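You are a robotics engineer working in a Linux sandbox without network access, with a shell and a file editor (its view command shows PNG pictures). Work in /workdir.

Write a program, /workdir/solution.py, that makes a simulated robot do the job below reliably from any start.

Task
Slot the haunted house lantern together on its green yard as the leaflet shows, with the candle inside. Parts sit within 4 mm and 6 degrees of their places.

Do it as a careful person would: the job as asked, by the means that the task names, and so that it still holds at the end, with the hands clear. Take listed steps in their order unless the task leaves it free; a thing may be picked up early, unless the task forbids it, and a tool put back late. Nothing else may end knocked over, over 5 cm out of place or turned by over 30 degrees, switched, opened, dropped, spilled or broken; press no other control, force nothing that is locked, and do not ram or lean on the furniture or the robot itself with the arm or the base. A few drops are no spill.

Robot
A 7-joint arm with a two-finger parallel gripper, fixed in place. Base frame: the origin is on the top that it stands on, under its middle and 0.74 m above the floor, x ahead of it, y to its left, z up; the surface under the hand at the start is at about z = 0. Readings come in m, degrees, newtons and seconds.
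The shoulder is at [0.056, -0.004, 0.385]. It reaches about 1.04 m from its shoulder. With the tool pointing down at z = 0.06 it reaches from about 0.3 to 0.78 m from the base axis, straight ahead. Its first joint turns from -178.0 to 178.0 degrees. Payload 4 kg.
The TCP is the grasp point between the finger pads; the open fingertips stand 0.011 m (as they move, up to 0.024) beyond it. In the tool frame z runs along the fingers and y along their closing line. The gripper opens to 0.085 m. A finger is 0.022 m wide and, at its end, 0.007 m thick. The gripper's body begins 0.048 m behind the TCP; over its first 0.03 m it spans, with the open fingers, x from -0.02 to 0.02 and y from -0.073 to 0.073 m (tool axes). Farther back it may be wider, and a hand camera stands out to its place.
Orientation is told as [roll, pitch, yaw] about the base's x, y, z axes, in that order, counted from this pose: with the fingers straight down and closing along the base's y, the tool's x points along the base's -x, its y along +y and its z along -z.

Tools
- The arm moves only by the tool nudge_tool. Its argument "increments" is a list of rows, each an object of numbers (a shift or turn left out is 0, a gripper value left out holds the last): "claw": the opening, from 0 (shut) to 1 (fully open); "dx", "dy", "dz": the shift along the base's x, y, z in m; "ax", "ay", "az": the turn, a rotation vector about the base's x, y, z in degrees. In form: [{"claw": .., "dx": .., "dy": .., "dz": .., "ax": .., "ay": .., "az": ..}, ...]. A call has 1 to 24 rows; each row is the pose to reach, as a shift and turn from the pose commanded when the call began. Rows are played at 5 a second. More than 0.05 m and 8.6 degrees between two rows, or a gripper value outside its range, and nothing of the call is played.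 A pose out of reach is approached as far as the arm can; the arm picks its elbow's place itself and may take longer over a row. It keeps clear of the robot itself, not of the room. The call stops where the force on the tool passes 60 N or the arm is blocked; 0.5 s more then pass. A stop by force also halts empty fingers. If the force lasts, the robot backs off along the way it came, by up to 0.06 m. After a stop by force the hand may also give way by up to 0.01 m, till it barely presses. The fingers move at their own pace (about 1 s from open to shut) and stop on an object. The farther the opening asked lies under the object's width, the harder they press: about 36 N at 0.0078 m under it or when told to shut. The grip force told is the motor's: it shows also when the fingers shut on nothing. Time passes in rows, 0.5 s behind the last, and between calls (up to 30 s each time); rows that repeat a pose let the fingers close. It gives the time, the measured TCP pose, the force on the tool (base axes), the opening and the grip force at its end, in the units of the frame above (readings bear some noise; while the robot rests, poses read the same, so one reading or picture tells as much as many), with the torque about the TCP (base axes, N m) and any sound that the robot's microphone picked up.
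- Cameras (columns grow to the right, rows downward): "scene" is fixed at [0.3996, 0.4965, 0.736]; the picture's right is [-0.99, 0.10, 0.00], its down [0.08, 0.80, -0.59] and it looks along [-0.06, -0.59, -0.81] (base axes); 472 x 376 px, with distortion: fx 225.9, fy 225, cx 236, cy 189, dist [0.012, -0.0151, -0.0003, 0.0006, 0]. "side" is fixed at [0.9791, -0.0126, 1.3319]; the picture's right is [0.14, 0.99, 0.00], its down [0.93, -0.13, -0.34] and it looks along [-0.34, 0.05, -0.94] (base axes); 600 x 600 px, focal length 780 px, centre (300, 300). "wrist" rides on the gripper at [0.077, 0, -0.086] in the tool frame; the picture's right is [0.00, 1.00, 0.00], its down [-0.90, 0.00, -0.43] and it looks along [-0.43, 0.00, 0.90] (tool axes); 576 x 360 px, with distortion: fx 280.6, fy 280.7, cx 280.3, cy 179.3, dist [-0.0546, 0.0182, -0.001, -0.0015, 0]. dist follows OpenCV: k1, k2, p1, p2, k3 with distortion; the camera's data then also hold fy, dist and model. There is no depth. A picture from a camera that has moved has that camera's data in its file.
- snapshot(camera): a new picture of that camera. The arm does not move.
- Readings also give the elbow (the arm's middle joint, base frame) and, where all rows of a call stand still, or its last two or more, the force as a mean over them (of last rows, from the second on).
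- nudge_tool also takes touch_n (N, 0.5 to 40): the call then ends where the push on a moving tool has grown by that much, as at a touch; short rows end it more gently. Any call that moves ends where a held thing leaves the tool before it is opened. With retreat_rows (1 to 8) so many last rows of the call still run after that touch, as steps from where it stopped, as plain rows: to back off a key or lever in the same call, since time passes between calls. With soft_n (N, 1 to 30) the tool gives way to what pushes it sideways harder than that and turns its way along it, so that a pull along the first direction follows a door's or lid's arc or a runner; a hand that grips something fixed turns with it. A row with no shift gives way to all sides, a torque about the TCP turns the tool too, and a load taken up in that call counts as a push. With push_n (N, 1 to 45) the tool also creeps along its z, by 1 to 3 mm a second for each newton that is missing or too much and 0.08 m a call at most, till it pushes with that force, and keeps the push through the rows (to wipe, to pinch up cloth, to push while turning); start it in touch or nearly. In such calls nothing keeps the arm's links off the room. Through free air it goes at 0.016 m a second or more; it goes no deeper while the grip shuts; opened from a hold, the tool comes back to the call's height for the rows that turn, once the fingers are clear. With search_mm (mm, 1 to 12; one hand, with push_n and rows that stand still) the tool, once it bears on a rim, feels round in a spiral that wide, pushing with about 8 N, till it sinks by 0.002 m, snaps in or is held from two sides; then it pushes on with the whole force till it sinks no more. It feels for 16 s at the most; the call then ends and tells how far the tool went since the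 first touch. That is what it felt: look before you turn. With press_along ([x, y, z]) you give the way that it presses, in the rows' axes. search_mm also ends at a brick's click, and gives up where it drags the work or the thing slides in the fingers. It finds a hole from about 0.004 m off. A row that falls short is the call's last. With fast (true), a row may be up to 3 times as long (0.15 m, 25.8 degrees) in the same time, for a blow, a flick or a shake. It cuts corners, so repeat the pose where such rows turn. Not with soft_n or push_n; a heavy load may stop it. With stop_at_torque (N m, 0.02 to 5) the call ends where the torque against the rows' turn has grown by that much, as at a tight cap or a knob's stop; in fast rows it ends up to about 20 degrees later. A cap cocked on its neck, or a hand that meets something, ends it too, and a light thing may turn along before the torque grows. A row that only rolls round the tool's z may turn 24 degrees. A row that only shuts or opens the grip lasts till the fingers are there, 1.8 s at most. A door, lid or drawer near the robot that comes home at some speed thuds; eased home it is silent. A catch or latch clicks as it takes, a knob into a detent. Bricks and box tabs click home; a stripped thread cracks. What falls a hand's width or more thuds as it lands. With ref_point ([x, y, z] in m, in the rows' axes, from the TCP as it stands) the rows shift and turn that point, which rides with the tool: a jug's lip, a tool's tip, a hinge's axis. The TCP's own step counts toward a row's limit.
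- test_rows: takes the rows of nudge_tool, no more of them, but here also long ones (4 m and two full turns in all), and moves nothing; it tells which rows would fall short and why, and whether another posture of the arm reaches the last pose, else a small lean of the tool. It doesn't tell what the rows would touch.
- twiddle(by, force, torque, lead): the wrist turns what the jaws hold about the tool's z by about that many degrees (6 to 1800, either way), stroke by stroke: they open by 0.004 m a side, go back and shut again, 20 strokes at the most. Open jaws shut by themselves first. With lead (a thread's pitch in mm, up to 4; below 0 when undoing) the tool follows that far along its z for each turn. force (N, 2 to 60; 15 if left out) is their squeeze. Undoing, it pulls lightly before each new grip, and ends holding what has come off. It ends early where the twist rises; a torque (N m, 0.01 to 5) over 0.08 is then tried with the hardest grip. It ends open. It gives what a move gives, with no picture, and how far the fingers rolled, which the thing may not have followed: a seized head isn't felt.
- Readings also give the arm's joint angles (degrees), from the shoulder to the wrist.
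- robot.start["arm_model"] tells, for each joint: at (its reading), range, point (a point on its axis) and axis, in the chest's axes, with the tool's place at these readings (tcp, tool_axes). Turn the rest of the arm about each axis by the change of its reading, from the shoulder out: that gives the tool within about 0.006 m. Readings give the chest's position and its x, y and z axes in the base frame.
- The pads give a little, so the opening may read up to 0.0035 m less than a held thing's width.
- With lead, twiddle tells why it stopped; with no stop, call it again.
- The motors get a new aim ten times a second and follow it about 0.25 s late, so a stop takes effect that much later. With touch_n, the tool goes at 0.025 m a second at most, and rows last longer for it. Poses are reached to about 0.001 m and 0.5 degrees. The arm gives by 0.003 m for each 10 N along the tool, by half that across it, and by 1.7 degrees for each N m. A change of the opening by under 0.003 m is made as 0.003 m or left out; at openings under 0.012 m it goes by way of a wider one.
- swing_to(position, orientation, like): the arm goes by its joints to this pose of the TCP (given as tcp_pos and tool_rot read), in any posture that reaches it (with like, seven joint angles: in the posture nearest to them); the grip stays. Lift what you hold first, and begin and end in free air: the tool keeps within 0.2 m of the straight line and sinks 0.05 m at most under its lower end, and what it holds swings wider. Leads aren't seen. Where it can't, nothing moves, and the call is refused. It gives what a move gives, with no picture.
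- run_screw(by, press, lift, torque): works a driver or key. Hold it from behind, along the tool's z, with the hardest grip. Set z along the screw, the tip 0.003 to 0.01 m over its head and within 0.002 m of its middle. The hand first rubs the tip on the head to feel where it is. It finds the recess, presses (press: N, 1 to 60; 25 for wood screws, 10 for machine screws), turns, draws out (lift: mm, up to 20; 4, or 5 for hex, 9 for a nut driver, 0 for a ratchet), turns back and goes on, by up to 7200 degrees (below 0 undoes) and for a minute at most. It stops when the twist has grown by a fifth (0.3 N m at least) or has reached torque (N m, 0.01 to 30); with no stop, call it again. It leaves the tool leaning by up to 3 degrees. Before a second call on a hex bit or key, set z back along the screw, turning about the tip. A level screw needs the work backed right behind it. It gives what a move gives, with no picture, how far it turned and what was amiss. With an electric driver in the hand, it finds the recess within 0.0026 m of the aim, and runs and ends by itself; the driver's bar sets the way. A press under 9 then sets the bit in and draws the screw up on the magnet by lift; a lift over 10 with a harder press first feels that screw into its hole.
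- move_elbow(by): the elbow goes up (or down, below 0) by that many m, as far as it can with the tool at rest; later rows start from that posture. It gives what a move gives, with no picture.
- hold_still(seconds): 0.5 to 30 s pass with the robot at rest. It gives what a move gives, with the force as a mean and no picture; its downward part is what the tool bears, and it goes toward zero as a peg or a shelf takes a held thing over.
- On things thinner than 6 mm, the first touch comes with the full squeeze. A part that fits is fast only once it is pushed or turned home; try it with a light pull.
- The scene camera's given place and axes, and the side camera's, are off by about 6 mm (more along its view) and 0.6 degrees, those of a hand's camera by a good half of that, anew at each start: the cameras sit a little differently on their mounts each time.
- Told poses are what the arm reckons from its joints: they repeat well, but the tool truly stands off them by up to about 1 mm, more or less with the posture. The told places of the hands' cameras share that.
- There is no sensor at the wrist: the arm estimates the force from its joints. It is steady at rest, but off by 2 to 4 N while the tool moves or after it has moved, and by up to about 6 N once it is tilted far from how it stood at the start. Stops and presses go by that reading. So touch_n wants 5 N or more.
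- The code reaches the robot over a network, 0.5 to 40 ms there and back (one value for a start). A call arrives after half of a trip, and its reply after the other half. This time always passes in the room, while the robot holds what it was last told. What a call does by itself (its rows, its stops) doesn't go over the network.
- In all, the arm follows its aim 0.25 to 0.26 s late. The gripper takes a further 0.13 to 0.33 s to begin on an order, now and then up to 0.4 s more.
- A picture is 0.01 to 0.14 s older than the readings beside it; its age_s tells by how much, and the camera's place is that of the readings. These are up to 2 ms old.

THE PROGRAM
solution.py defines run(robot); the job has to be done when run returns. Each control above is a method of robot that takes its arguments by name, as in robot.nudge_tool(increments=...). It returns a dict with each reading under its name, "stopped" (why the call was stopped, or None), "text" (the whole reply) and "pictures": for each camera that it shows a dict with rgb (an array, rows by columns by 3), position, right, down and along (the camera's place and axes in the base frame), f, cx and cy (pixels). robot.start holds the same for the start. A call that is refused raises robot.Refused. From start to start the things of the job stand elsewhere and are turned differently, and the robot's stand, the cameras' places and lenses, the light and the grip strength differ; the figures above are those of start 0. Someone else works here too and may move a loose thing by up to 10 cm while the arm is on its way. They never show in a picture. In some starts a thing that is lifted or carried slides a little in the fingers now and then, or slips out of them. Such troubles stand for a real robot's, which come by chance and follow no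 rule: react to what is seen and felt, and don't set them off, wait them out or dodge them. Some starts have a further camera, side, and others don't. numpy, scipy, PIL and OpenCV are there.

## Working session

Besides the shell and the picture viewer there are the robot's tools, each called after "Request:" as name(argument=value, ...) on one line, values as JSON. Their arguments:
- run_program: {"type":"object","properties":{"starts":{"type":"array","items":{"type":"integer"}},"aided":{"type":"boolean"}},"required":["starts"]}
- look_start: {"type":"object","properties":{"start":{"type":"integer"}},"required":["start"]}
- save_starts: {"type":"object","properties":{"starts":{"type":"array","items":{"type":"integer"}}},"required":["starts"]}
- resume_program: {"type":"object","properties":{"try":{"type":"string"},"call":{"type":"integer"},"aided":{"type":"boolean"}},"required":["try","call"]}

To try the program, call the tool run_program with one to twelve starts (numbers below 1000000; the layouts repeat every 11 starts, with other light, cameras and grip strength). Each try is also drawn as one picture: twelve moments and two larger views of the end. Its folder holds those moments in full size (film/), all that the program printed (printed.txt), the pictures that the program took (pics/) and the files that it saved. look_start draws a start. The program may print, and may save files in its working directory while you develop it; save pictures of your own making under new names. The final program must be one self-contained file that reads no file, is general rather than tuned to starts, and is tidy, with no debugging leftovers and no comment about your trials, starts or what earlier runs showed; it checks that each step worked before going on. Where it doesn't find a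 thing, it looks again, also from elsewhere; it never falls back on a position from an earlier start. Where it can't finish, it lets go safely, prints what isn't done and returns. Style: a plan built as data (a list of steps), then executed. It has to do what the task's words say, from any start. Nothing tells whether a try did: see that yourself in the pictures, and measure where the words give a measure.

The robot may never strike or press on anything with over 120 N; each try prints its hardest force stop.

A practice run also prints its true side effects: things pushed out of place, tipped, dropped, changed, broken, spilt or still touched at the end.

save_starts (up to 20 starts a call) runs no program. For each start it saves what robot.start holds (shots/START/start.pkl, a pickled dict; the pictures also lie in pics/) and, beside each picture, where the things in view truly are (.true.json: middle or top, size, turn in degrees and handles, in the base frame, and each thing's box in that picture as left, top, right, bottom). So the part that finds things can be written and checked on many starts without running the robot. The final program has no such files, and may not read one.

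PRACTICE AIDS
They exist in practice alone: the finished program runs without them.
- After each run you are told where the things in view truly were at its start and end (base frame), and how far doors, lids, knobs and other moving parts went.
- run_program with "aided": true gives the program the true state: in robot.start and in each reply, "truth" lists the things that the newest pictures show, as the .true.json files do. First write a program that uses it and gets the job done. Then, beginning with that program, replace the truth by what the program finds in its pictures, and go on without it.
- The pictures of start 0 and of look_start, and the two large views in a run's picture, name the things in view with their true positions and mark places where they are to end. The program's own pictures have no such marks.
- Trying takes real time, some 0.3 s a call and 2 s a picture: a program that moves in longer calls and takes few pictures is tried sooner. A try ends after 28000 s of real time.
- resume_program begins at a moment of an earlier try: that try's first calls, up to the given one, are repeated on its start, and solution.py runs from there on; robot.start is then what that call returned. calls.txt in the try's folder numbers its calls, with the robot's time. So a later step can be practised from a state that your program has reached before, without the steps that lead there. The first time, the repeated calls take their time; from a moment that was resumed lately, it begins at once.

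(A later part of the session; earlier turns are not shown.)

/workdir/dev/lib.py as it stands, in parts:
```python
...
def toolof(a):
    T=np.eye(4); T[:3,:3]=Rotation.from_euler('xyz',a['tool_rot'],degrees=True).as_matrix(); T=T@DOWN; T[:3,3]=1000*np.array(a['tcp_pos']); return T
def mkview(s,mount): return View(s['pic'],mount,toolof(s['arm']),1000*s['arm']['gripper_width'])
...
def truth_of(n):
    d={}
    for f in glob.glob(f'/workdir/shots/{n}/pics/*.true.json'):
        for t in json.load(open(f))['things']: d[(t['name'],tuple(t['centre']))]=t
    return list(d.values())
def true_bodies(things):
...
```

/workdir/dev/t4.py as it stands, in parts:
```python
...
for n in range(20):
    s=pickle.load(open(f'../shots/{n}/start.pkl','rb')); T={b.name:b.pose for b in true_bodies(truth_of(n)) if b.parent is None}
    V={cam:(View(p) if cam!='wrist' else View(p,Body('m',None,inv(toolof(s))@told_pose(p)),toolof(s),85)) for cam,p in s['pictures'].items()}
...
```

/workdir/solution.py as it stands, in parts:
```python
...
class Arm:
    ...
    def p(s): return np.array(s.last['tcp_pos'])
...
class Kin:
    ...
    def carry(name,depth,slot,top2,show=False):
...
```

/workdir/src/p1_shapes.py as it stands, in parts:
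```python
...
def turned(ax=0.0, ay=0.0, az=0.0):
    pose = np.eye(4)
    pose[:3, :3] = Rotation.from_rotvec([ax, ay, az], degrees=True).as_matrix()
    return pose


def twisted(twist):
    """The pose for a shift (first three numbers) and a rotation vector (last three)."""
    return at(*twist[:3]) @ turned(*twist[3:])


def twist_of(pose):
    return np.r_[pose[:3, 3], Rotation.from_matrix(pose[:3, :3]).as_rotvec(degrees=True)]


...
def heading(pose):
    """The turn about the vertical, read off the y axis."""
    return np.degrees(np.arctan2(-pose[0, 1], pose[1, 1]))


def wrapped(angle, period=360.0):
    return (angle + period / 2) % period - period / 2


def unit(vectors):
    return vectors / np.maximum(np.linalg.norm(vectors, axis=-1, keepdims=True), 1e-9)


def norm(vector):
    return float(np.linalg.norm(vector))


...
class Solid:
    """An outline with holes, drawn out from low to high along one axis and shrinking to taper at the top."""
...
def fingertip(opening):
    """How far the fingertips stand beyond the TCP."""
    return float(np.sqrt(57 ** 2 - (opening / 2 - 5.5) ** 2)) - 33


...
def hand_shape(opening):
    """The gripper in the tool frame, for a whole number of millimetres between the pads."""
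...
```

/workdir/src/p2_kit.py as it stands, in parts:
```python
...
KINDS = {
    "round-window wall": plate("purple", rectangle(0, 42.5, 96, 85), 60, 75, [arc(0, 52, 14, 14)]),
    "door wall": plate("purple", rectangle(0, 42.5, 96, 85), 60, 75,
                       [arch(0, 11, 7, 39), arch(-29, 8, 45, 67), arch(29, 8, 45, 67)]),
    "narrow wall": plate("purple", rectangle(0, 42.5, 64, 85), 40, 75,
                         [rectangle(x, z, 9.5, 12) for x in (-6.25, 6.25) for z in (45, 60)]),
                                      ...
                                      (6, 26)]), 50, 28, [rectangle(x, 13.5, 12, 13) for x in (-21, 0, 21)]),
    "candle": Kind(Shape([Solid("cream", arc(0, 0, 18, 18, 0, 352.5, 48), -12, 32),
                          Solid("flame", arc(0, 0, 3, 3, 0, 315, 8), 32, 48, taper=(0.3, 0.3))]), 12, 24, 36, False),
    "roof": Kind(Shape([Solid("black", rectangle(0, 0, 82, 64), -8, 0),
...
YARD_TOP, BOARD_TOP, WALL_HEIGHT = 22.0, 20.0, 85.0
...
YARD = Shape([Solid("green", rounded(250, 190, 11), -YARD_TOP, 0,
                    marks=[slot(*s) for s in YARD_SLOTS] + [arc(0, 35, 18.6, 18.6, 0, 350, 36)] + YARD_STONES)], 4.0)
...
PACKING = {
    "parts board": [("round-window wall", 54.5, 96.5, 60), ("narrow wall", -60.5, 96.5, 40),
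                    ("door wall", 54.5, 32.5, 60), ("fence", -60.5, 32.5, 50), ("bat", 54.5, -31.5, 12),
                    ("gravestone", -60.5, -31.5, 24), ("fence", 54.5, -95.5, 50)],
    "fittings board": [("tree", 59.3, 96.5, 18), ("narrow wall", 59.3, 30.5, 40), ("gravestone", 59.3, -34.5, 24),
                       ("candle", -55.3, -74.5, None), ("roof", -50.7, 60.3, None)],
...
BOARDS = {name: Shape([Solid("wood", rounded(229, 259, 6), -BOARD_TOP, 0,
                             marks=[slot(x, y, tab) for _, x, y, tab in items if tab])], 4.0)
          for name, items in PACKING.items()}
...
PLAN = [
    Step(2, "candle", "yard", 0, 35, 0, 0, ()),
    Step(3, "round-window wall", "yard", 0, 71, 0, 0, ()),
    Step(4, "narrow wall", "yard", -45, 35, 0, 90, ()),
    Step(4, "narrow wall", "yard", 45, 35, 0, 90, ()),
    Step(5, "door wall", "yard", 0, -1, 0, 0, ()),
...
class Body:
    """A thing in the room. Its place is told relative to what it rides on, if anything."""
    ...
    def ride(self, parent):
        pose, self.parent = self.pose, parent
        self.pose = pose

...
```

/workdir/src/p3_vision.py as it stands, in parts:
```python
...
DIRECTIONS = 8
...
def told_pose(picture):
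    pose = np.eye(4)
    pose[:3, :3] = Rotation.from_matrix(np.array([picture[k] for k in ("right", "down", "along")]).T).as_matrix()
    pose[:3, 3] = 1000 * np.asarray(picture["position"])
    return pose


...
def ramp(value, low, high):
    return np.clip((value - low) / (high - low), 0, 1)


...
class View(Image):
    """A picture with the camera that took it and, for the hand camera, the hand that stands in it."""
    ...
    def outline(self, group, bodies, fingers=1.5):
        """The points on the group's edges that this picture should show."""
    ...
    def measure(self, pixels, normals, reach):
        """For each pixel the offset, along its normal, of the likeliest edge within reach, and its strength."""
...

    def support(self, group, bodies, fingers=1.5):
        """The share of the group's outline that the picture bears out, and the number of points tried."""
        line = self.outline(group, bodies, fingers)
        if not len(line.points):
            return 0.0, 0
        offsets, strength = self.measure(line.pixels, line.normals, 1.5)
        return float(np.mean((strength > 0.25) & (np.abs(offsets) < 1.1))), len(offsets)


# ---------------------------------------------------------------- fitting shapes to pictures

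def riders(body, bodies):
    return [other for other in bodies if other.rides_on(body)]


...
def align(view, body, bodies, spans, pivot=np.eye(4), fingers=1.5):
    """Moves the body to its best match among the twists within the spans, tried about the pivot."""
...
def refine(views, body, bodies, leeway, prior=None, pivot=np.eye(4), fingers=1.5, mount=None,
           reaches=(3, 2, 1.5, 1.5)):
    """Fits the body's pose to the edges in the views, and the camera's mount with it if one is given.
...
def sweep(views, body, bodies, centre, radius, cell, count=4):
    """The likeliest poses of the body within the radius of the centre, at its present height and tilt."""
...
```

```bash
cd /workdir; cat > src/p4_arm.py <<'E'


# ---------------------------------------------------------------- the arm

FULL_OPENING = 85.0
ROW_SHIFT, ROW_TURN, ROWS = 35.0, 6.0, 20


class Trouble(Exception):
    """Something did not go as planned; the step is begun again from what can be seen."""


def tool_pose(reply):
    pose = at(*1000 * np.asarray(reply["tcp_pos"]))
    pose[:3, :3] = Rotation.from_euler("xyz", reply["tool_rot"], degrees=True).as_matrix()
    return pose @ DOWN


def raised(pose, height):
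    return at(z=height) @ pose


def gap(pose, other):
    """The shift and the turn, in the base's axes, that lead from one pose to the other."""
    return other[:3, 3] - pose[:3, 3], twist_of(other @ inv(pose))[3:]


def blend(pose, other, share):
    shift, turn = gap(pose, other)
    mixed = turned(*share * turn) @ pose
    mixed[:3, 3] = pose[:3, 3] + share * shift
    return mixed


def line_of(poses, stride=ROW_SHIFT):
    """Poses a row apart that lead from the first one through the others."""
    rows = []
    for pose, other in zip(poses, poses[1:]):
        shift, turn = gap(pose, other)
        count = int(np.ceil(max(norm(shift) / stride, norm(turn) / ROW_TURN) - 1e-3))
        rows += [blend(pose, other, (i + 1) / count) for i in range(count)]
    return rows or [poses[-1]]


class Reach:
    """What the arm can reach with its elbow up."""

    def __init__(self, start):
        model = start["arm_model"]
        points = 1000 * np.array(model["point"] + [model["tcp"]])
        self.shoulder = 1000 * np.asarray(start["chest position"]) + (*points[0, :2], points[1, 2])
        self.upper, self.fore, self.hand = (norm(points[i + 2] - points[i]) for i in (1, 3, 5))
        self.near, self.far = 0.36 * (self.upper + self.fore), 0.98 * (self.upper + self.fore)

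    def wrist(self, pose):
        return pose[:3, 3] - self.hand * pose[:3, 2] - self.shoulder

    def joints(self, pose):
        wrist = self.wrist(pose)
        span, bearing = np.clip(norm(wrist), self.near, self.far), np.arctan2(wrist[1], wrist[0])
        lift = np.arccos((self.upper ** 2 + span ** 2 - self.fore ** 2) / (2 * self.upper * span))
        shoulder = np.arctan2(norm(wrist[:2]), wrist[2]) - lift
        elbow = np.arccos((span ** 2 - self.upper ** 2 - self.fore ** 2) / (2 * self.upper * self.fore))
        forearm = np.r_[np.sin(shoulder + elbow) * unit(wrist[:2]), np.cos(shoulder + elbow)]
        joints = np.degrees([bearing, shoulder, 0, elbow, 0, np.arccos(np.clip(forearm @ pose[:3, 2], -1, 1))])
        return np.r_[joints, wrapped(heading(pose) - joints[0] - 180)]

    def slack(self, pose):
        """About how many millimetres the pose lies within reach."""
        span, joints = norm(self.wrist(pose)), self.joints(pose)
        return min(span - self.near, self.far - span, 3 * (112 - joints[5]), 3 * (163 - abs(joints[6])))

    def pulled_in(self, pose):
        wrist = self.wrist(pose)
        radius = np.sqrt(max(np.clip(norm(wrist), self.near, self.far) ** 2 - wrist[2] ** 2, 0))
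        return at(*(radius * unit(wrist[:2]) - wrist[:2])) @ pose

    def way(self, start, goal):
        """Poses from start to goal, turning the way round that the last joint allows."""
        yaws = [joints[0] + joints[6] + 180 for joints in map(self.joints, (start, goal))]
        ends = [pose @ inv(at(*pose[:3, 3])) for pose in (start, goal)]
        tilts = [at(*-end[:3, 3]) @ end for end in ends]
        tilts = [at(yaw=-yaw) @ tilt for yaw, tilt in zip(yaws, tilts)]
        shift = goal[:3, 3] - start[:3, 3]
        count = int(max(norm(shift[:2]) / 30, np.hypot(yaws[1] - yaws[0], norm(gap(*tilts)[1])) / 5.8)) + 1
        return [at(*start[:3, 3] + share * shift, yaws[0] + share * (yaws[1] - yaws[0])) @ blend(*tilts, share)
                for share in np.linspace(0, 1, count + 1)]


class Arm:
    """Moves the arm and keeps its latest readings. What the fingers hold rides on the body named hand."""

    def __init__(self, robot):
        self.robot, self.reach, self.hand = robot, Reach(robot.start), Body("hand", None)
        self.note(robot.start)
        self.aim = self.tool

    def note(self, reply):
        self.reply, self.hand.pose = reply, tool_pose(reply)
        self.opening = 1000 * reply["gripper_width"]

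    @property
    def tool(self):
        return self.hand.pose

    def play(self, poses, opening=None, **options):
        """Goes through the poses, a row each, and tells whether it got to the end without a stop."""
        claw = {} if opening is None else {"claw": float(np.clip(opening / FULL_OPENING, 0, 1))}
        for first in range(0, len(poses), ROWS):
            batch = poses[first:first + ROWS]
            steps = [np.r_[shift / 1000, turn] for shift, turn in (gap(self.aim, pose) for pose in batch)]
            rows = [dict(zip(("dx", "dy", "dz", "ax", "ay", "az"), step.tolist()), **claw) for step in steps]
            self.note(self.robot.nudge_tool(increments=rows, **options))
            shift, turn = gap(self.tool, batch[-1])
            if self.reply["stopped"] or norm(shift) > 8 or norm(turn) > 3:
                self.aim = self.tool
                return False
            self.aim = blend(batch[-1], self.tool, 1.0 if "push_n" in options else 0.2)
        return True

    def glide(self, *goals, stride=ROW_SHIFT, **options):
        return self.play(line_of([self.aim, *goals], stride) + [goals[-1]], **options)

    def grip(self, opening):
        self.play([self.aim], opening)

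    def swing(self, goal):
        """Goes by the joints, into the posture with the elbow up."""
        angles = Rotation.from_matrix((goal @ inv(DOWN))[:3, :3]).as_euler("xyz", degrees=True)
        try:
            self.note(self.robot.swing_to(position=(goal[:3, 3] / 1000).tolist(), orientation=angles.tolist(),
                                          like=self.reach.joints(goal).tolist()))
        except self.robot.Refused:
            return False
        self.aim = self.tool
        return not self.reply["stopped"]

    @property
    def contorted(self):
        joints = self.reply["joint angles"]
        return abs(joints[2]) > 45 or abs(joints[6] + joints[4] - self.reach.joints(self.tool)[6]) > 100
E
cat > src/p5_room.py <<'E'


# ---------------------------------------------------------------- what is known of the room

CEILING = 290.0     # where nothing has been seen, things may stand this high
ON_LEVEL = (20, 20, 0.02, 0.005, 0.005, 10)


def hand_points(opening):
    return np.vstack([hand_shape(int(round(opening))).skin, CAMERA_HOUSING.skin])


class Skyline:
    """How high things stand over each place of the table."""
    CELL, HALF = 10.0, 120

    def __init__(self, bodies):
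        self.seen = np.zeros((2 * self.HALF + 1,) * 2, np.float32)
        for body in bodies:
            points = carry(body.pose, body.shape.skin)
            np.maximum.at(self.seen, self.cells(points), points[:, 2])
        away = cv2.distanceTransform((self.seen == 0).astype(np.uint8), cv2.DIST_L2, 5) * self.CELL
        self.unseen = CEILING * ramp(away, 45, 135)
        self.heights = np.maximum(cv2.dilate(self.seen, np.ones((5, 5), np.uint8)) + 18, self.unseen)

    def cells(self, points):
        return tuple(np.clip(np.round(points[:, :2] / self.CELL).astype(int) + self.HALF, 0, 2 * self.HALF).T)

    def lift(self, points, heights=None):
        """How far the points have to be raised to pass over everything."""
        return float(np.max((self.heights if heights is None else heights)[self.cells(points)] - points[:, 2]))


def clearance(points, bodies, enough=20.0):
    """The least distance from the points to the bodies and the table."""
    least = min(enough, points[:, 2].min())
    for body in bodies:
        local = carry(inv(body.pose), points)
        local = local[((local > body.shape.box[0] - least) & (local < body.shape.box[1] + least)).all(1)
                      if least > 0 else ((local > body.shape.box[0]) & (local < body.shape.box[1])).all(1)]
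        if len(local):
            least = min(least, float(body.shape.distance(local).min()))
    return least


class Room:
    """Finds things with the cameras and takes the hand about among them."""

    def __init__(self, arm):
        self.arm, self.bodies, self.held = arm, [], None
        self.mount = Body("mount", None, inv(arm.tool) @ told_pose(arm.robot.start["pictures"]["wrist"]))
        self.fixed_cameras = [name for name in arm.robot.start["pictures"] if name != "wrist"]

    def others(self, body):
        return [other for other in self.bodies if other is not body]

    def skyline(self):
        return Skyline(self.others(self.held))

    def load(self):
        """Points all over the hand and what it holds, in the tool frame."""
        held = [carry(self.held.local, self.held.shape.skin)] if self.held else []
        return np.vstack([hand_points(self.arm.opening)] + held)

    def travel(self, goal):
        """Goes up, over everything and down to the goal."""
        skyline, load = self.skyline(), self.load()
        way = self.arm.reach.way(self.arm.aim, goal)
        needs = np.array([pose[2, 3] + max(skyline.lift(carry(pose, load)), 0) for pose in way])
        needs = np.max([needs, np.r_[needs[1:], 0], np.r_[0, needs[:-1]]], 0)
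        heights = np.minimum(np.maximum.accumulate(needs), np.maximum.accumulate(needs[::-1])[::-1])
        way = [self.arm.reach.pulled_in(raised(pose, height - pose[2, 3])) for pose, height in zip(way, heights)]
        if not self.arm.glide(*way, goal):
            raise Trouble("the arm was stopped on its way")

    def look(self):
        picture = self.arm.robot.snapshot(camera="wrist")["pictures"]["wrist"]
        return View(picture, self.mount, self.arm.tool, self.arm.opening)

    def look_from_afar(self):
        return [View(self.arm.robot.snapshot(camera=name)["pictures"][name]) for name in self.fixed_cameras]

    def vantage(self, point, distance, yaw=None, lean=10):
        """A free pose from which the hand camera looks at the point, with about that yaw and lean."""
        skyline, load, options = self.skyline(), self.load()[::5], []
        yaw = heading(self.arm.tool) if yaw is None else yaw
        for turn, tilt in itertools.product(range(-180, 180, 30), range(-40, 41, 10)):
            pose = at(yaw=yaw + turn) @ turned(0, tilt, 0) @ DOWN
            pose = at(*point - carry(pose @ self.mount.pose, distance * unit(np.array([0, -0.2, 1])))) @ pose
            lift = max(skyline.lift(carry(pose, load)), 0)
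            pulled = self.arm.reach.pulled_in(raised(pose, lift))
            if self.arm.reach.slack(pulled) > -1:
                options.append((abs(turn) / 60 + abs(tilt - lean) / 15 + norm(gap(pose, pulled)[0]) / 30, pulled))
        if not options:
            raise Trouble("no pose within reach looks at that place")
        return min(options, key=lambda option: option[0])[1]

    def look_at(self, point, distance, **wishes):
        self.travel(self.vantage(np.asarray(point), distance, **wishes))
        return self.look()

    def backing(self, view, body):
        return view.support(riders(body, self.bodies), self.bodies)

    def recognise(self, view, body, radius=130):
        """Fits a body on its level to the view, where it was or else nearby; tells whether it is there."""
        def fitted(pose, spans):
            body.pose = pose
            align(view, body, self.bodies, spans)
            refine([view], body, self.bodies, ON_LEVEL)
            return self.backing(view, body), body.pose

        before = body.pose
        score, pose = fitted(before, (4, 4, 0, 0, 0, 1.5))
        if score < 0.6:
            body.pose = before
            guesses = sweep([view], body, self.bodies, before[:2, 3], radius, 4)
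            score, pose = max([(score, pose)] + [fitted(guess, (6, 6, 0, 0, 0, 4)) for _, guess in guesses],
                              key=lambda fit: fit[0])
        body.pose = pose if score > 0.45 else before
        return score > 0.45

    def hunt(self, body, spots):
        """Looks the table over from one spot after another until a close look confirms the body."""
        family = riders(body, self.bodies)
        views = self.look_from_afar()
        for spot in spots:
            self.bodies = [other for other in self.bodies if other not in family]
            views.append(self.look_at(np.r_[spot, 0], 480))
            for _, guess in sweep(views[-1:] * 2 + views, body, family, (350, 0), 750, 10, count=2):
                body.pose = guess
                self.bodies = [other for other in self.bodies if other not in family]
                view = self.look_at(guess[:3, 3], 380)
                self.bodies += family
                if self.recognise(view, body):
                    return
        raise Trouble(f"the {body.name} is not to be seen")

    def calibrate(self, yard):
        """Finds the hand camera's true place on the hand from pictures of the yard from four sides."""
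        views = []
        bearing = np.degrees(np.arctan2(yard.pose[1, 3], yard.pose[0, 3]))
        for turn, lean, distance in ((40, 10, 300), (130, -20, 260), (220, 30, 300), (310, 0, 230)):
            views.append(self.look_at(yard.pose[:3, 3], distance, yaw=bearing + turn, lean=lean))
            level = at(*yard.pose[:2, 3], YARD_TOP, heading(yard.pose))
            refine(views, yard, self.bodies, (20, 20, 0.3, 0.02, 0.02, 10), level, mount=self.mount,
                   reaches=(10, 6, 4, 2.5, 1.5))
        return min(self.backing(view, yard) for view in views) > 0.55
E
cat > src/p6_job.py <<'E'


# ---------------------------------------------------------------- the job

# grip: the tool's pose in the part's frame; turn: how far the part is turned from the leaflet's way round
Hold = namedtuple("Hold", "grip turn")
IN_FINGERS = (2.0, 0.4, 3.0, 0.2, 3.0, 0.2)


def turns_of(name):
    """The turns about its upright that leave a part of that kind looking the same."""
    return range(0, 360, 30 if name == "candle" else 180)


class Job:
    def __init__(self, robot):
        self.arm = Arm(robot)
        self.room = Room(self.arm)
        self.yard = Body("yard", YARD, at(z=YARD_TOP))
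        self.parts, self.placed = [], {}

    def survey(self):
        arm, room = self.arm, self.room
        arm.glide(raised(arm.aim, max(CEILING + 40 - arm.tool[2, 3], 0)))
        bearing = arm.reach.joints(arm.tool)[0]
        arm.swing(at(*arm.tool[:3, 3], bearing + 40) @ DOWN)
        around = [carry(at(yaw=bearing + turn), (480, 0, 0))[:2] for turn in (0, 35, -35, 70, -70)]
        room.bodies.append(self.yard)
        for _ in range(3):
            room.hunt(self.yard, around)
            if room.calibrate(self.yard):
                break
        for name, shape in BOARDS.items():
            board = Body(name, shape, at(z=BOARD_TOP))
            parts = [Body(kind, KINDS[kind].shape, at(x, y, 0 if tab else KINDS[kind].sink), board)
                     for kind, x, y, tab in PACKING[name]]
            room.bodies += [board] + parts
            beside = [carry(self.yard.pose, (x, 0, 0))[:2] for x in ((-200, 200) if not self.parts else (200, -200))]
            room.hunt(board, beside + around)
            self.parts += parts

    def support_of(self, step):
        return self.yard if step.onto == "yard" else next(p for p in self.placed.values() if p.name == step.onto)

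    def place_of(self, step, turn):
        return self.support_of(step).pose @ at(step.x, step.y, step.z, step.yaw + turn)

    def cost_at(self, pose, opening, obstacles, skyline):
        """How awkward it is to come straight down to that pose with the hand."""
        slack = min(self.arm.reach.slack(raised(pose, height)) for height in (0, 125))
        if slack < 0:
            return 1000 - slack
        points = hand_points(opening)
        free = min(clearance(carry(raised(pose, height), points), obstacles, 8) + height / 10 for height in (0, 20, 50))
        unseen = max(skyline.lift(carry(pose, points), skyline.unseen), 0)
        return 0.05 * max(25 - slack, 0) + max(8 - free, 0) ** 2 + unseen / 20 + abs(self.arm.reach.joints(pose)[6]) / 300

    def choose_hold(self, part, step):
        kind, skyline, others, options = KINDS[part.name], self.room.skyline(), self.room.others(part), []
        for lean in (0, 10, -10, 20, -20, 30, -30, 40, -40):
            if options and min(options, key=lambda option: option[0])[0] < abs(lean) / 8:
                break
            grip = at(z=kind.grip) @ turned(0, lean, 0) @ DOWN @ at(z=19 - fingertip(kind.width))
            turns = turns_of(part.name)
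            take = {t: self.cost_at(part.pose @ at(yaw=t) @ grip, kind.width + 28, self.room.bodies, skyline) for t in turns}
            put = {t: self.cost_at(self.place_of(step, t) @ grip, kind.width + 14, others, skyline) for t in turns}
            for first, second in itertools.product(turns, turns):
                rolls = [self.arm.reach.joints(pose @ grip)[6] for pose in (part.pose @ at(yaw=first), self.place_of(step, second))]
                cost = take[first] + put[second] + abs(lean) / 8 + abs(rolls[0] - rolls[1]) / 150
                options.append((cost, Hold(at(yaw=first) @ grip, second - first)))
        cost, hold = min(options, key=lambda option: option[0])
        if cost > 60:
            raise Trouble("no hold was found that fits both places")
        return hold

    def sight(self, part):
        """Looks whether the part is where it was, and follows it or what it stands on if not."""
        view, room = self.room.look(), self.room
        if not room.recognise(view, part.parent):
            raise Trouble("the board is not where it was")
        if not KINDS[part.name].flat and not room.recognise(view, part):
            raise Trouble("the part is not where it was")
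        return view

    def fetch(self, part, step):
        arm, room, kind = self.arm, self.room, KINDS[part.name]
        above = part.shape.box[1, 2] - kind.grip + 45
        arm.grip(kind.width + 28)
        for _ in range(4):
            hold, before = self.choose_hold(part, step), part.pose
            room.travel(raised(part.pose @ hold.grip, above))
            self.sight(part)
            if norm(gap(before, part.pose)[0]) > 8:
                continue
            goal = part.pose @ hold.grip
            if not arm.glide(raised(goal, above), goal, stride=5, touch_n=9):
                arm.glide(raised(arm.aim, above))
                continue
            self.sight(part)
            if norm(gap(goal, part.pose @ hold.grip)[0]) < 3:
                break
        else:
            raise Trouble("the hand did not get to the part")
        arm.glide(part.pose @ hold.grip)
        arm.grip(0)
        if abs(arm.opening - kind.width) > 3:
            raise Trouble("the fingers did not shut on the part")
        part.ride(arm.hand)
        room.held = part
        self.centre_in_fingers(part)
        if not arm.glide(raised(arm.aim, kind.sink + 8), stride=6):
            raise Trouble("the part did not come out")
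        return hold

    @staticmethod
    def centre_in_fingers(part):
        """The pads turn a part flat against themselves and take it to their middle."""
        across = part.local[:3, 1] if part.name != "candle" else np.cross(part.local[:3, 2], np.cross((0, 1, 0), part.local[:3, 2]))
        turn = np.degrees(np.cross(across, (0, np.sign(across[1]), 0)))
        pads = carry(part.local, (0, 0, KINDS[part.name].grip))
        part.local = at(pads[0], 0, pads[2]) @ turned(*turn) @ at(*-pads) @ part.local

    def sight_held(self, part, step):
        """Measures the part in the fingers and what it goes onto, in one picture."""
        room, view = self.room, self.room.look()
        if abs(self.arm.opening - KINDS[part.name].width) > 3:
            raise Trouble("the part has left the fingers")
        if not room.recognise(view, self.yard):
            raise Trouble("the yard is not where it was")
        pivot = inv(part.local) @ at(z=fingertip(self.arm.opening) - 19)
        refine([view], part, room.bodies, IN_FINGERS, pivot=pivot, fingers=0.3)
        return view

    def side_step(self, part, place):
        """The small shift that keeps the part clear of its neighbours on the way down."""
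        sink, others = KINDS[part.name].sink, self.room.others(part)

        def room_for(shift):
            return clearance(carry(raised(place @ shift, sink + 8), part.shape.skin), others, 4)
        return max((at(x, y) for x, y in ((0, 0), (4, 0), (-4, 0), (0, 4), (0, -4))), key=room_for)

    def seat(self, part, step, hold):
        arm, room, kind = self.arm, self.room, KINDS[part.name]

        def goal(shift=np.eye(4)):
            return self.place_of(step, hold.turn) @ shift @ inv(part.local)

        for _ in range(4):
            before = goal()
            shift = self.side_step(part, self.place_of(step, hold.turn))
            lift = room.skyline().lift(carry(goal(shift) @ part.local, part.shape.skin))
            room.travel(raised(goal(shift), lift))
            self.sight_held(part, step)
            if norm(gap(before, goal())[0]) < 10:
                break
        if not arm.glide(raised(goal(shift), lift), raised(goal(shift), kind.sink + 7), stride=5, touch_n=9):
            raise Trouble("the part met something on its way down")
        for dx, dy in ((0, 0), (0, 0), (2, 0), (-2, 0), (0, 1.5), (0, -1.5), (4, 0), (-4, 0)):
            self.sight_held(part, step)
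            aim = goal(at(dx, dy))
            arm.glide(raised(aim, kind.sink + 5))
            arm.glide(raised(aim, -5), stride=3, touch_n=12)
            if part.name == "candle" and arm.tool[2, 3] - aim[2, 3] > 4:
                arm.play([arm.aim] * 3, push_n=10, search_mm=4, press_along=[0, 0, -1])
            if arm.tool[2, 3] - aim[2, 3] < 4:
                break
            arm.glide(raised(arm.tool, 7))
        else:
            raise Trouble("the part does not go in")
        arm.aim = arm.tool
        arm.grip(kind.width + 14)
        room.held, part.parent = None, self.support_of(step)
        part.pose = self.place_of(step, hold.turn)
        self.placed[step] = part
        arm.glide(raised(arm.aim, part.shape.box[1, 2] - kind.grip + 45), stride=15)

    def do(self, step):
        place = self.place_of(step, 0)[:3, 3]
        part = min((p for p in self.parts if p.name == step.kind and p not in self.placed.values()),
                   key=lambda p: norm(p.pose[:3, 3] - place))
        self.seat(part, step, self.fetch(part, step))


def run(robot):
    job = Job(robot)
    job.survey()
    for step in PLAN:
        try:
            job.do(step)
        except Trouble as trouble:
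            print("TROUBLE", step, trouble)
            job.arm.grip(40)
            if job.room.held:
                job.room.bodies.remove(job.room.held)
                job.parts.remove(job.room.held)
            job.room.held = None
            job.arm.glide(raised(job.arm.aim, 60))
            job.room.look_at(job.arm.tool[:3, 3] * (1, 1, 0), 350)
        except StopIteration:
            pass
    job.room.look_at(job.yard.pose[:3, 3], 350)
E
python3 - <<'E'
s=open('/workdir/src/p3_vision.py').read()
a=s.index('    def support(self'); b=s.index('# ---------------------------------------------------------------- fitting')
s=s[:a]+'''    def support(self, group, bodies, fingers=1.5):
        """The share of the group's outline that the picture bears out, in the direction where that is least."""
        line = self.outline(group, bodies, fingers)
        if len(line.points) < 12:
            return 0.0
        offsets, strength = self.measure(line.pixels, line.normals, 1.5)
        borne = (strength > 0.25) & (np.abs(offsets) < 1.1)
        angles = np.arange(DIRECTIONS) * np.pi / DIRECTIONS
        weights = (line.normals @ np.array([np.cos(angles), np.sin(angles)])) ** 2 + 0.02
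        return float(np.min(borne @ weights / weights.sum(0)))


'''+s[b:]
open('/workdir/src/p3_vision.py','w').write(s)
s=open('/workdir/src/p4_arm.py').read()
s=s.replace('''        ends = [pose @ inv(at(*pose[:3, 3])) for pose in (start, goal)]
        tilts = [at(*-end[:3, 3]) @ end for end in ends]
        tilts = [at(yaw=-yaw) @ tilt for yaw, tilt in zip(yaws, tilts)]
''','''        tilts = [inv(at(*pose[:3, 3], yaw)) @ pose for yaw, pose in zip(yaws, (start, goal))]
''')
open('/workdir/src/p4_arm.py','w').write(s)
s=open('/workdir/src/p2_kit.py').read()
s=s.replace('''352.5, 48), -12, 32),
                          Solid("flame", arc(0, 0, 3, 3, 0, 315, 8), 32, 48,''','''352.5, 48), -12, 28),
                          Solid("flame", arc(0, 0, 3, 3, 0, 315, 8), 28, 48,''').replace('12, 24, 36, False','12, 21, 36, False')
open('/workdir/src/p2_kit.py','w').write(s)
E
cat > dev/tail.py <<'E'


# ================= development logging =================
import pickle as _pk, time as _tm, traceback as _tb
np.set_printoptions(suppress=True, linewidth=220, precision=2)
_G = {'n': 0, 'truth': {}, 'job': None, 'log': []}


def _tw(p): return np.round(np.r_[p[:3, 3], heading(p)], 1)


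class _Recorder:
    def __init__(self, robot):
        self._r, self.start, self.Refused = robot, robot.start, robot.Refused
        self._f = open('calls.pkl', 'wb') if not getattr(robot, 'replay', False) else None
        self._keep('start', {}, robot.start)

    def _keep(self, name, kw, reply):
        job = _G['job']
        state = None
        if job is not None and name == 'snapshot':
            every = list(job.room.bodies)
            state = dict(mount=job.room.mount.pose, tool=job.arm.tool, opening=job.arm.opening,
                         bodies=[(b.name, b.pose, b.parent.name if b.parent else None) for b in every])
        if self._f:
            _pk.dump((name, kw, reply, state), self._f); self._f.flush()
        if isinstance(reply, dict) and 'truth' in reply:
            _G['truth'] = reply['truth']

    def __getattr__(self, name):
        def call(**kw):
            _G['n'] += 1
            try:
                reply = getattr(self._r, name)(**kw)
            except self.Refused as e:
                print(f"  [{_G['n']}] {name} REFUSED {e}")
                self._keep(name, kw, ('refused', str(e)))
                raise
            self._keep(name, kw, reply)
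            if name != 'snapshot':
                opts = {k: v for k, v in kw.items() if k not in ('increments', 'like', 'position', 'orientation')}
                std = ('clock', 'tcp_pos', 'tool_rot', 'contact_force', 'wrist_torque', 'gripper_', 'joint', 'elbow', 'chest', 'stopped')
                extra = [l for l in reply['text'].split('\n') if l and not l.startswith(std)]
                print(f"  [{_G['n']}] {name[:5]} {len(kw.get('increments', []))} {opts or ''} t={reply['clock']:.0f} p={np.round(1000 * np.array(reply['tcp_pos']), 1)} r={reply['tool_rot']} F={reply['contact_force']} w={1000 * reply['gripper_width']:.1f} q={np.round(reply['joint angles']).astype(int)}",
                      ('STOP ' + reply['stopped'][:110]) if reply['stopped'] else '', ' / '.join(extra)[:300])
            else:
                print(f"  [{_G['n']}] snapshot {kw['camera']}")
            return reply
        return call


def _wrap(cls, name, after):
    inner = getattr(cls, name)

    def outer(self, *a, **k):
        t = _tm.process_time()
        try:
            out = inner(self, *a, **k)
        except Trouble as e:
            print(f'{name} raises {e}')
            raise
        try:
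            after(self, out, round(_tm.process_time() - t, 1), *a, **k)
        except Exception:
            _tb.print_exc()
        return out
    setattr(cls, name, outer)


_TN = {'bat': 'rooftop bat', 'fence': 'picket fence', 'tree': 'bare tree', 'candle': 'battery candle', 'roof': 'tower roof',
       'yard': 'lantern yard', 'parts board': 'lantern parts board', 'fittings board': 'lantern fittings board'}


def _true(body):
    mid = carry(body.pose, body.shape.box.mean(0))
    c = [t for t in _G['truth'] if t['name'] == _TN.get(body.name, body.name)]
    if not c:
        return ''
    t = min(c, key=lambda t: norm(1000 * np.array(t['centre']) - mid))
    return f"TRUE-est {np.round(body.pose[:3, :3].T @ (1000 * np.array(t['centre']) - mid), 1)} yaw {wrapped(t['yaw'] - heading(body.pose), 180):.1f} tilt {t.get('tilt')}"


_wrap(Room, 'recognise', lambda s, o, t, v, b, **k: print(f'recognise {b.name} {o} {_tw(b.pose)} back={s.backing(v, b):.2f} {_true(b)} cpu={t}'))
_wrap(Room, 'calibrate', lambda s, o, t, y: print(f'calibrate {o} mount {twist_of(s.mount.pose)} yard {twist_of(y.pose)} {_true(y)}'))
_wrap(Job, 'choose_hold', lambda s, o, t, p, st: print(f'== {st.kind} {st.x},{st.y} hold {twist_of(o.grip @ DOWN)} turn {o.turn} cpu={t}'))
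_wrap(Job, 'fetch', lambda s, o, t, p, st: _G.update(local=p.local))
_wrap(Job, 'sight_held', lambda s, v, t, p, st: print(f"held {p.name} shift {twist_of(inv(_G['local']) @ p.local)} back={v.support([p], s.room.bodies, 0.3):.2f} {_true(p)}"))
_init = Job.__init__
def _new_init(self, robot):
    _init(self, robot); _G['job'] = self
Job.__init__ = _new_init
_run = run


def run(robot):
    _run(_Recorder(robot))
E
cat > build.sh <<'E'
#!/bin/bash
cd /workdir
if [ "$1" = final ]; then cat src/p*.py > solution.py; else cat src/p*.py dev/tail.py $1 > solution.py; fi
python3 -c "import ast;ast.parse(open('solution.py').read())" && wc -l solution.py
E
chmod +x build.sh; ./build.sh
cd dev; cat > t5.py <<'E'
from lib import *
S=load('../runs/003_start1/snap_*.pkl'); m,y,bs=pickle.load(open('s1.pkl','rb'))
rng=np.random.default_rng(0)
for k in range(6):
    mount=Body('mount',None,inv(toolof(S[0]['arm']))@told_pose(S[0]['pic']) if k==0 else m@twisted(rng.normal(size=6)*[4,4,10,.4,.4,.4]))
    V=[mkview(S[i],mount) for i in (0,2,4,6)]
    yard=Body('yard',YARD,y@at(5,-4,0,2)); 
    align(V[0],yard,[yard],(14,14,0,0,0,4)); refine(V[:1],yard,[yard],ON_LEVEL); s0=V[0].support([yard],[yard]); t=time.time()
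    for i in range(1,5):
        refine(V[:i],yard,[yard],(20,20,.3,.02,.02,10),at(*yard.pose[:2,3],22,heading(yard.pose)),mount=mount,reaches=(10,6,4,2.5,1.5))
    print(round(s0,2),twist_of(inv(m)@mount.pose),twist_of(inv(y)@yard.pose),[round(v.support([yard],[yard]),2) for v in V],round(time.time()-t,1))
E
python3 t5.py
```

```text
1200 solution.py
0.26 [-0.14  0.19  0.19  0.04  0.02 -0.77] [ 0.04  0.   -0.34 -0.    0.05  0.77] [1.0, 1.0, 1.0, 1.0] 1.1
0.42 [-0.2   0.19  0.19  0.04  0.03 -0.83] [ 0.04  0.   -0.34 -0.    0.05  0.84] [1.0, 1.0, 1.0, 1.0] 0.9
0.39 [-0.26  0.2   0.19  0.04  0.04 -0.89] [ 0.04  0.01 -0.34 -0.    0.05  0.9 ] [1.0, 1.0, 1.0, 1.0] 0.9
0.29 [-0.52  0.22  0.19  0.04  0.09 -1.14] [ 0.04  0.01 -0.34 -0.    0.05  1.15] [1.0, 1.0, 1.0, 1.0] 1.0
0.99 [-0.18  0.19  0.19  0.04  0.03 -0.81] [ 0.04  0.   -0.34 -0.    0.05  0.82] [1.0, 1.0, 1.0, 1.0] 1.3
0.42 [-0.22  0.2   0.19  0.04  0.03 -0.84] [ 0.04  0.   -0.34 -0.    0.05  0.85] [1.0, 1.0, 1.0, 1.0] 1.0
```

```bash
cd /workdir; python3 - <<'E'
s=open('src/p5_room.py').read()
s=s.replace('''        self.fixed_cameras =''','''        self.doubt = 16.0     # how far the hand camera may stand from where it is taken to be
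        self.fixed_cameras =''')
s=s.replace('''            align(view, body, self.bodies, spans)
            refine([view], body, self.bodies, ON_LEVEL)
''','''            align(view, body, self.bodies, np.add(spans, (0, 0, self.doubt, 0, 0, 0)))
            refine([view], body, self.bodies, ON_LEVEL + self.doubt * np.array([0, 0, 1, 0.05, 0.05, 0]))
''')
s=s.replace('''            level = at(*yard.pose[:2, 3], YARD_TOP, heading(yard.pose))
            refine(views, yard, self.bodies, (20, 20, 0.3, 0.02, 0.02, 10), level, mount=self.mount,
                   reaches=(10, 6, 4, 2.5, 1.5))
        return min(self.backing(view, yard) for view in views) > 0.55
''','''            yard.pose = at(*yard.pose[:2, 3], YARD_TOP, heading(yard.pose))
            refine(views, yard, self.bodies, (20, 20, 0.3, 0.005, 0.005, 10), mount=self.mount,
                   reaches=(10, 6, 4, 2.5, 1.5))
        if min(self.backing(view, yard) for view in views) > 0.6:
            self.doubt = 0.0
        return not self.doubt
''')
s=s.replace("ON_LEVEL = (20, 20, 0.02, 0.005, 0.005, 10)","ON_LEVEL = np.array([20, 20, 0.02, 0.005, 0.005, 10])")
open('src/p5_room.py','w').write(s)
E
./build.sh; cat > dev/fake.py <<'E'
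"""Dry run of the logic with a kinematic robot and no vision, to catch slips of the pen."""
from lib import *
n=int(sys.argv[1])
start=pickle.load(open(f'../shots/{n}/start.pkl','rb'))
T={b.name:b.pose for b in true_bodies(truth_of(n)) if b.parent is None}
class R:
    class Refused(Exception): pass
    def __init__(s): s.start=start; s.p=toolof(start); s.w=0.085; s.t=0
    def rep(s):
        return dict(tcp_pos=s.p[:3,3]/1000,tool_rot=Rotation.from_matrix((s.p@inv(DOWN))[:3,:3]).as_euler('xyz',degrees=True),gripper_width=s.w,stopped=None,**{'joint angles':job.arm.reach.joints(s.p)})
    def nudge_tool(s,increments,**k):
        assert 1<=len(increments)<=24
        A=np.array([[r[c] for c in('dx','dy','dz','ax','ay','az')] for r in increments]); D=np.diff(np.vstack([np.zeros(6),A]),axis=0)
        assert np.linalg.norm(D[:,:3],axis=1).max()<0.05 and np.linalg.norm(D[:,3:],axis=1).max()<8.6, D
        p0=s.p
        for a in A:
            p=turned(*a[3:])@p0; p[:3,3]=p0[:3,3]+1000*a[:3]; s.p=p
            if job.arm.reach.slack(p)<-12: print('   slack',round(job.arm.reach.slack(p)),p[:3,3],job.arm.reach.joints(p))
        s.t+=0.2*len(A)+0.5
        if 'claw' in increments[-1]: s.w=max(increments[-1]['claw']*0.085,W[0]/1000)
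        return s.rep()
    def swing_to(s,position,orientation,like):
        s.p=toolof(dict(tcp_pos=position,tool_rot=orientation)); return s.rep()
    def snapshot(s,camera): return {'pictures':{camera:start['pictures'][camera]}}
W=[0]
def hunt(self,body,spots):
    self.look_at(np.r_[spots[0],0],480); body.pose=T[body.name]; self.look_at(body.pose[:3,3],380)
Room.hunt=hunt; Room.recognise=lambda *a,**k:True; Room.backing=lambda *a:1
refine=lambda *a,**k:None
r=R(); job=Job(r); job.survey(); print('survey',r.t)
ch=job.choose_hold
def choose(p,st):
    t=time.time(); h=ch(p,st); print(st.kind,twist_of(h.grip@DOWN).round(),h.turn,round(time.time()-t,1),round(r.t)); return h
job.choose_hold=choose
for st in PLAN:
    W[0]=KINDS[st.kind].width; job.do(st)
print(r.t)
E
cd dev; for n in 1 8; do time python3 fake.py $n; done
```

```text
1203 solution.py
   slack -22 [513.6  76.  331.5] [  9.52  24.16   0.    89.85   0.    65.89 170.48]
   slack -22 [513.6  76.  331.5] [  9.52  24.16   0.    89.85   0.    65.89 170.48]
survey 30.500000000000007
candle [  0.  -0.  25.   0.  -0. 150.] 0 4.3 31
round-window wall [  1.  -0.  80.  16.  -0. 179.] 0 0.3 52
narrow wall [ -2.   0.  79.   0. -30.   0.] 0 0.4 73
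narrow wall [ -1.   0.  80. -16.   0. 179.] -180 0.1 103
door wall [  0.  -0.  80.   0.  -0. 180.] 0 0.1 129
roof [  0.  -0.  67.   0.  -0. 180.] 0 0.2 153
bat [  0.  -0.  35.   0.  -0. 180.] 0 0.1 172
tree [ -2.   0.  89. -47.   0. 174.] -180 0.4 192
gravestone [ -1.   0.  35.   0. -10.   0.] 0 0.2 223
gravestone [ -1.   0.  35.   0. -10.   0.] 0 0.3 250
fence [  0.  -0.  33.   0.  -0. 180.] 0 0.1 279
fence [  0.  -0.  33.   0.  -0. 180.] 0 0.1 304
324.9999999999997
   slack -45 [543.4 -17.8 306.3] [  -2.08   28.62    0.     87.52    0.     63.86 -177.92]
   slack -45 [543.4 -17.8 330. ] [  -2.08   27.29    0.     85.02    0.     67.69 -177.92]
   slack -45 [543.4 -17.8 330. ] [  -2.08   27.29    0.     85.02    0.     67.69 -177.92]
survey 30.300000000000004
candle [  0.  -0.  25.   0.  -0. 150.] -30 2.8 31
round-window wall [  1.  -0.  80.  16.  -0. 179.] 0 0.3 52
narrow wall [  2.  -0.  79.  47.  -0. 174.] -180 0.5 73
narrow wall [ -1.   0.  80. -16.   0. 179.] -180 0.2 98
door wall [  0.  -0.  80.   0.  -0. 180.] 0 0.1 124
roof [  0.  -0.  67.   0.  -0. 180.] 0 0.2 148
bat [  0.  -0.  35.   0.  -0. 180.] 0 0.1 166
tree [ -1.   0.  90.   0. -10.   0.] 180 0.4 187
gravestone [ -1.   0.  35.   0. -10.   0.] 0 0.2 222
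gravestone [ -2.   0.  35. -31.   0. 177.] 0 0.3 253
fence [  0.  -0.  33.   0.  -0. 180.] 0 0.1 284
fence [  0.  -0.  33.   0.  -0. 180.] 0 0.2 303
326.09999999999974
real	0m16.779s
user	0m16.055s
sys	0m0.844s

real	0m15.891s
user	0m15.252s
sys	0m0.772s
```

Request:
run_program(starts=[1], aided=true)

```text
start 1: the program ran to its end; ended at 419 s after 234 calls; force stops 0; side effects: none; picture: runs/006_start1/film.png
truly, at the start (base frame, m): lantern yard middle [0.523, 0.014, 0.011], turned 45.0 degrees; round-window wall middle [0.309, -0.076, 0.055], turned 48.0 degrees; narrow wall middle [0.232, -0.162, 0.055], turned 48.0 degrees; narrow wall middle [0.738, 0.268, 0.055], turned 39.0 degrees; door wall middle [0.356, -0.119, 0.055], turned 48.0 degrees; rooftop bat middle [0.404, -0.161, 0.035], turned 48.0 degrees; bare tree middle [0.696, 0.319, 0.069], turned 39.0 degrees; gravestone middle [0.779, 0.218, 0.036], turned 39.0 degrees; gravestone middle [0.327, -0.247, 0.036], turned 48.0 degrees; picket fence middle [0.28, -0.204, 0.034], turned 48.0 degrees; picket fence middle [0.452, -0.204, 0.034], turned 48.0 degrees; battery candle middle [0.716, 0.114, 0.05], turned 39.0 degrees; tower roof middle [0.634, 0.222, 0.06], turned 39.0 degrees; lantern leaflet middle [0.289, 0.238, 0.133], turned 35.0 degrees; lantern fittings board middle [0.711, 0.207, 0.01], turned 39.0 degrees; lantern parts board middle [0.344, -0.181, 0.01], turned 48.0 degrees
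truly, at the end (base frame, m): lantern yard middle [0.523, 0.014, 0.011], turned 45.0 degrees; round-window wall middle [0.473, 0.064, 0.057], turned 45.0 degrees; narrow wall middle [0.467, 0.007, 0.057], turned 135.0 degrees; narrow wall middle [0.531, 0.071, 0.057], turned -45.0 degrees; door wall middle [0.524, 0.013, 0.057], turned 45.0 degrees; rooftop bat middle [0.499, 0.039, 0.194], turned 45.0 degrees; bare tree middle [0.56, 0.108, 0.071], turned -135.0 degrees; gravestone middle [0.472, -0.059, 0.038], turned 46.0 degrees; gravestone middle [0.422, -0.017, 0.038], turned 46.0 degrees; picket fence middle [0.628, 0.008, 0.036], turned 45.0 degrees; picket fence middle [0.529, -0.09, 0.036], turned 45.0 degrees; battery candle middle [0.499, 0.039, 0.036], turned 43.0 degrees; tower roof middle [0.499, 0.039, 0.139], turned 45.0 degrees; lantern parts board middle [0.344, -0.181, 0.01], turned 48.0 degrees; lantern leaflet middle [0.289, 0.238, 0.133], turned 35.0 degrees; lantern fittings board middle [0.711, 0.207, 0.01], turned 39.0 degrees
3] r=[-0.1, 0.1, -131.3] F=[-1.6, -3.0, 0.3] w=34.0 q=[-70  42 -36 133  64  26  28]  
  [218] snapshot wrist
recognise parts board True [ 344.7 -180.4   20.    48.8] back=0.95 TRUE-est [-0.9  0.1  0. ] yaw -0.8 tilt 0 cpu=0.3
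  [219] nudge 14 {'touch_n': 9} t=397 p=[ 280.4 -204.    52.9] r=[-0.2, 0.1, -131.3] F=[-1.7, -0.9, -0.6] w=34.0 q=[-60  49 -23 134  91  17   2]  
  [220] snapshot wrist
recognise parts board True [ 343.9 -180.1   20.    48.8] back=0.75 TRUE-est [-0.6 -0.6  0. ] yaw -0.8 tilt 0 cpu=0.4
  [221] nudge 2  t=398 p=[ 280.4 -204.1   53.1] r=[-0.2, 0.1, -131.3] F=[-1.9, -0.9, -0.7] w=34.0 q=[-60  49 -23 134  91  17   2]  
  [222] nudge 1  t=400 p=[ 280.  -204.3   53. ] r=[-0.2, 0.1, -131.3] F=[-0.5, -2.0, 0.6] w=6.0 q=[-60  49 -23 134  91  17   2]  mean force: [-0.89, -1.81, 0.3]
  [223] nudge 5  t=401 p=[ 279.7 -204.3   75.7] r=[-0.1, 0.1, -131.3] F=[-1.0, -0.9, 0.0] w=6.0 q=[-63  46 -27 134  79  19  14]  
  [224] nudge 20  t=406 p=[627.4  10.3  87.2] r=[0.2, 0.2, -134.1] F=[-0.6, -2.1, 0.2] w=6.0 q=[-20  64 -42  79  47  55  13]  
  [225] nudge 1  t=406 p=[627.   10.3  87.3] r=[0.2, 0.2, -134.1] F=[0.0, -2.5, -0.5] w=6.0 q=[-20  64 -42  79  47  55  13]  
  [226] snapshot wrist
recognise yard True [523.3  13.3  21.3  45.6] back=0.74 TRUE-est [0.3 0.7 0.7] yaw -0.6 tilt 0 cpu=0.5
held fence shift [ 0.02 -0.06 -0.64 -0.08  0.04  0.22] back=0.83 TRUE-est [-0.1 -0.1  0.4] yaw -0.1 tilt 0
  [227] nudge 5 {'touch_n': 9} t=409 p=[627.8   9.5  77. ] r=[0.1, 0.2, -134.6] F=[0.4, -2.6, -1.0] w=6.0 q=[-20  65 -41  79  47  54  12]  
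  [228] snapshot wrist
recognise yard True [523.   13.3  21.4  45.7] back=0.70 TRUE-est [0.5 0.4 0.6] yaw -0.7 tilt 0 cpu=0.4
held fence shift [ 0.09 -0.17 -0.67 -0.07 -0.04  0.43] back=0.83 TRUE-est [-0.1 -0.3  0.7] yaw -0.8 tilt 0
  [229] nudge 2  t=410 p=[628.1   9.3  74.8] r=[0.2, 0.2, -134.6] F=[-1.4, -1.7, 0.7] w=6.0 q=[-20  65 -41  79  48  53  12]  
  [230] nudge 10 {'touch_n': 12} t=413 p=[627.9   8.9  55. ] r=[0.1, 0.1, -134.6] F=[-4.0, -0.8, 11.0] w=6.0 q=[-19  67 -40  79  48  52  12]  
  [231] nudge 1  t=414 p=[627.6   9.1  55. ] r=[0.1, 0.1, -134.6] F=[-1.7, -0.6, 1.8] w=20.0 q=[-19  67 -40  79  48  52  12]  mean force: [-1.7, -0.46, 1.88]
  [232] nudge 5  t=416 p=[627.7   9.  110.6] r=[-0.3, 0.0, -134.6] F=[0.0, 0.3, 0.5] w=20.0 q=[-20  62 -42  78  44  57  14]  
  [233] nudge 11  t=419 p=[496.8 -16.2 261.4] r=[-0.2, 10.0, -134.8] F=[1.1, -2.0, 1.0] w=20.0 q=[-47  37 -59 106  32  49  20]  
  [234] snapshot wrist
```

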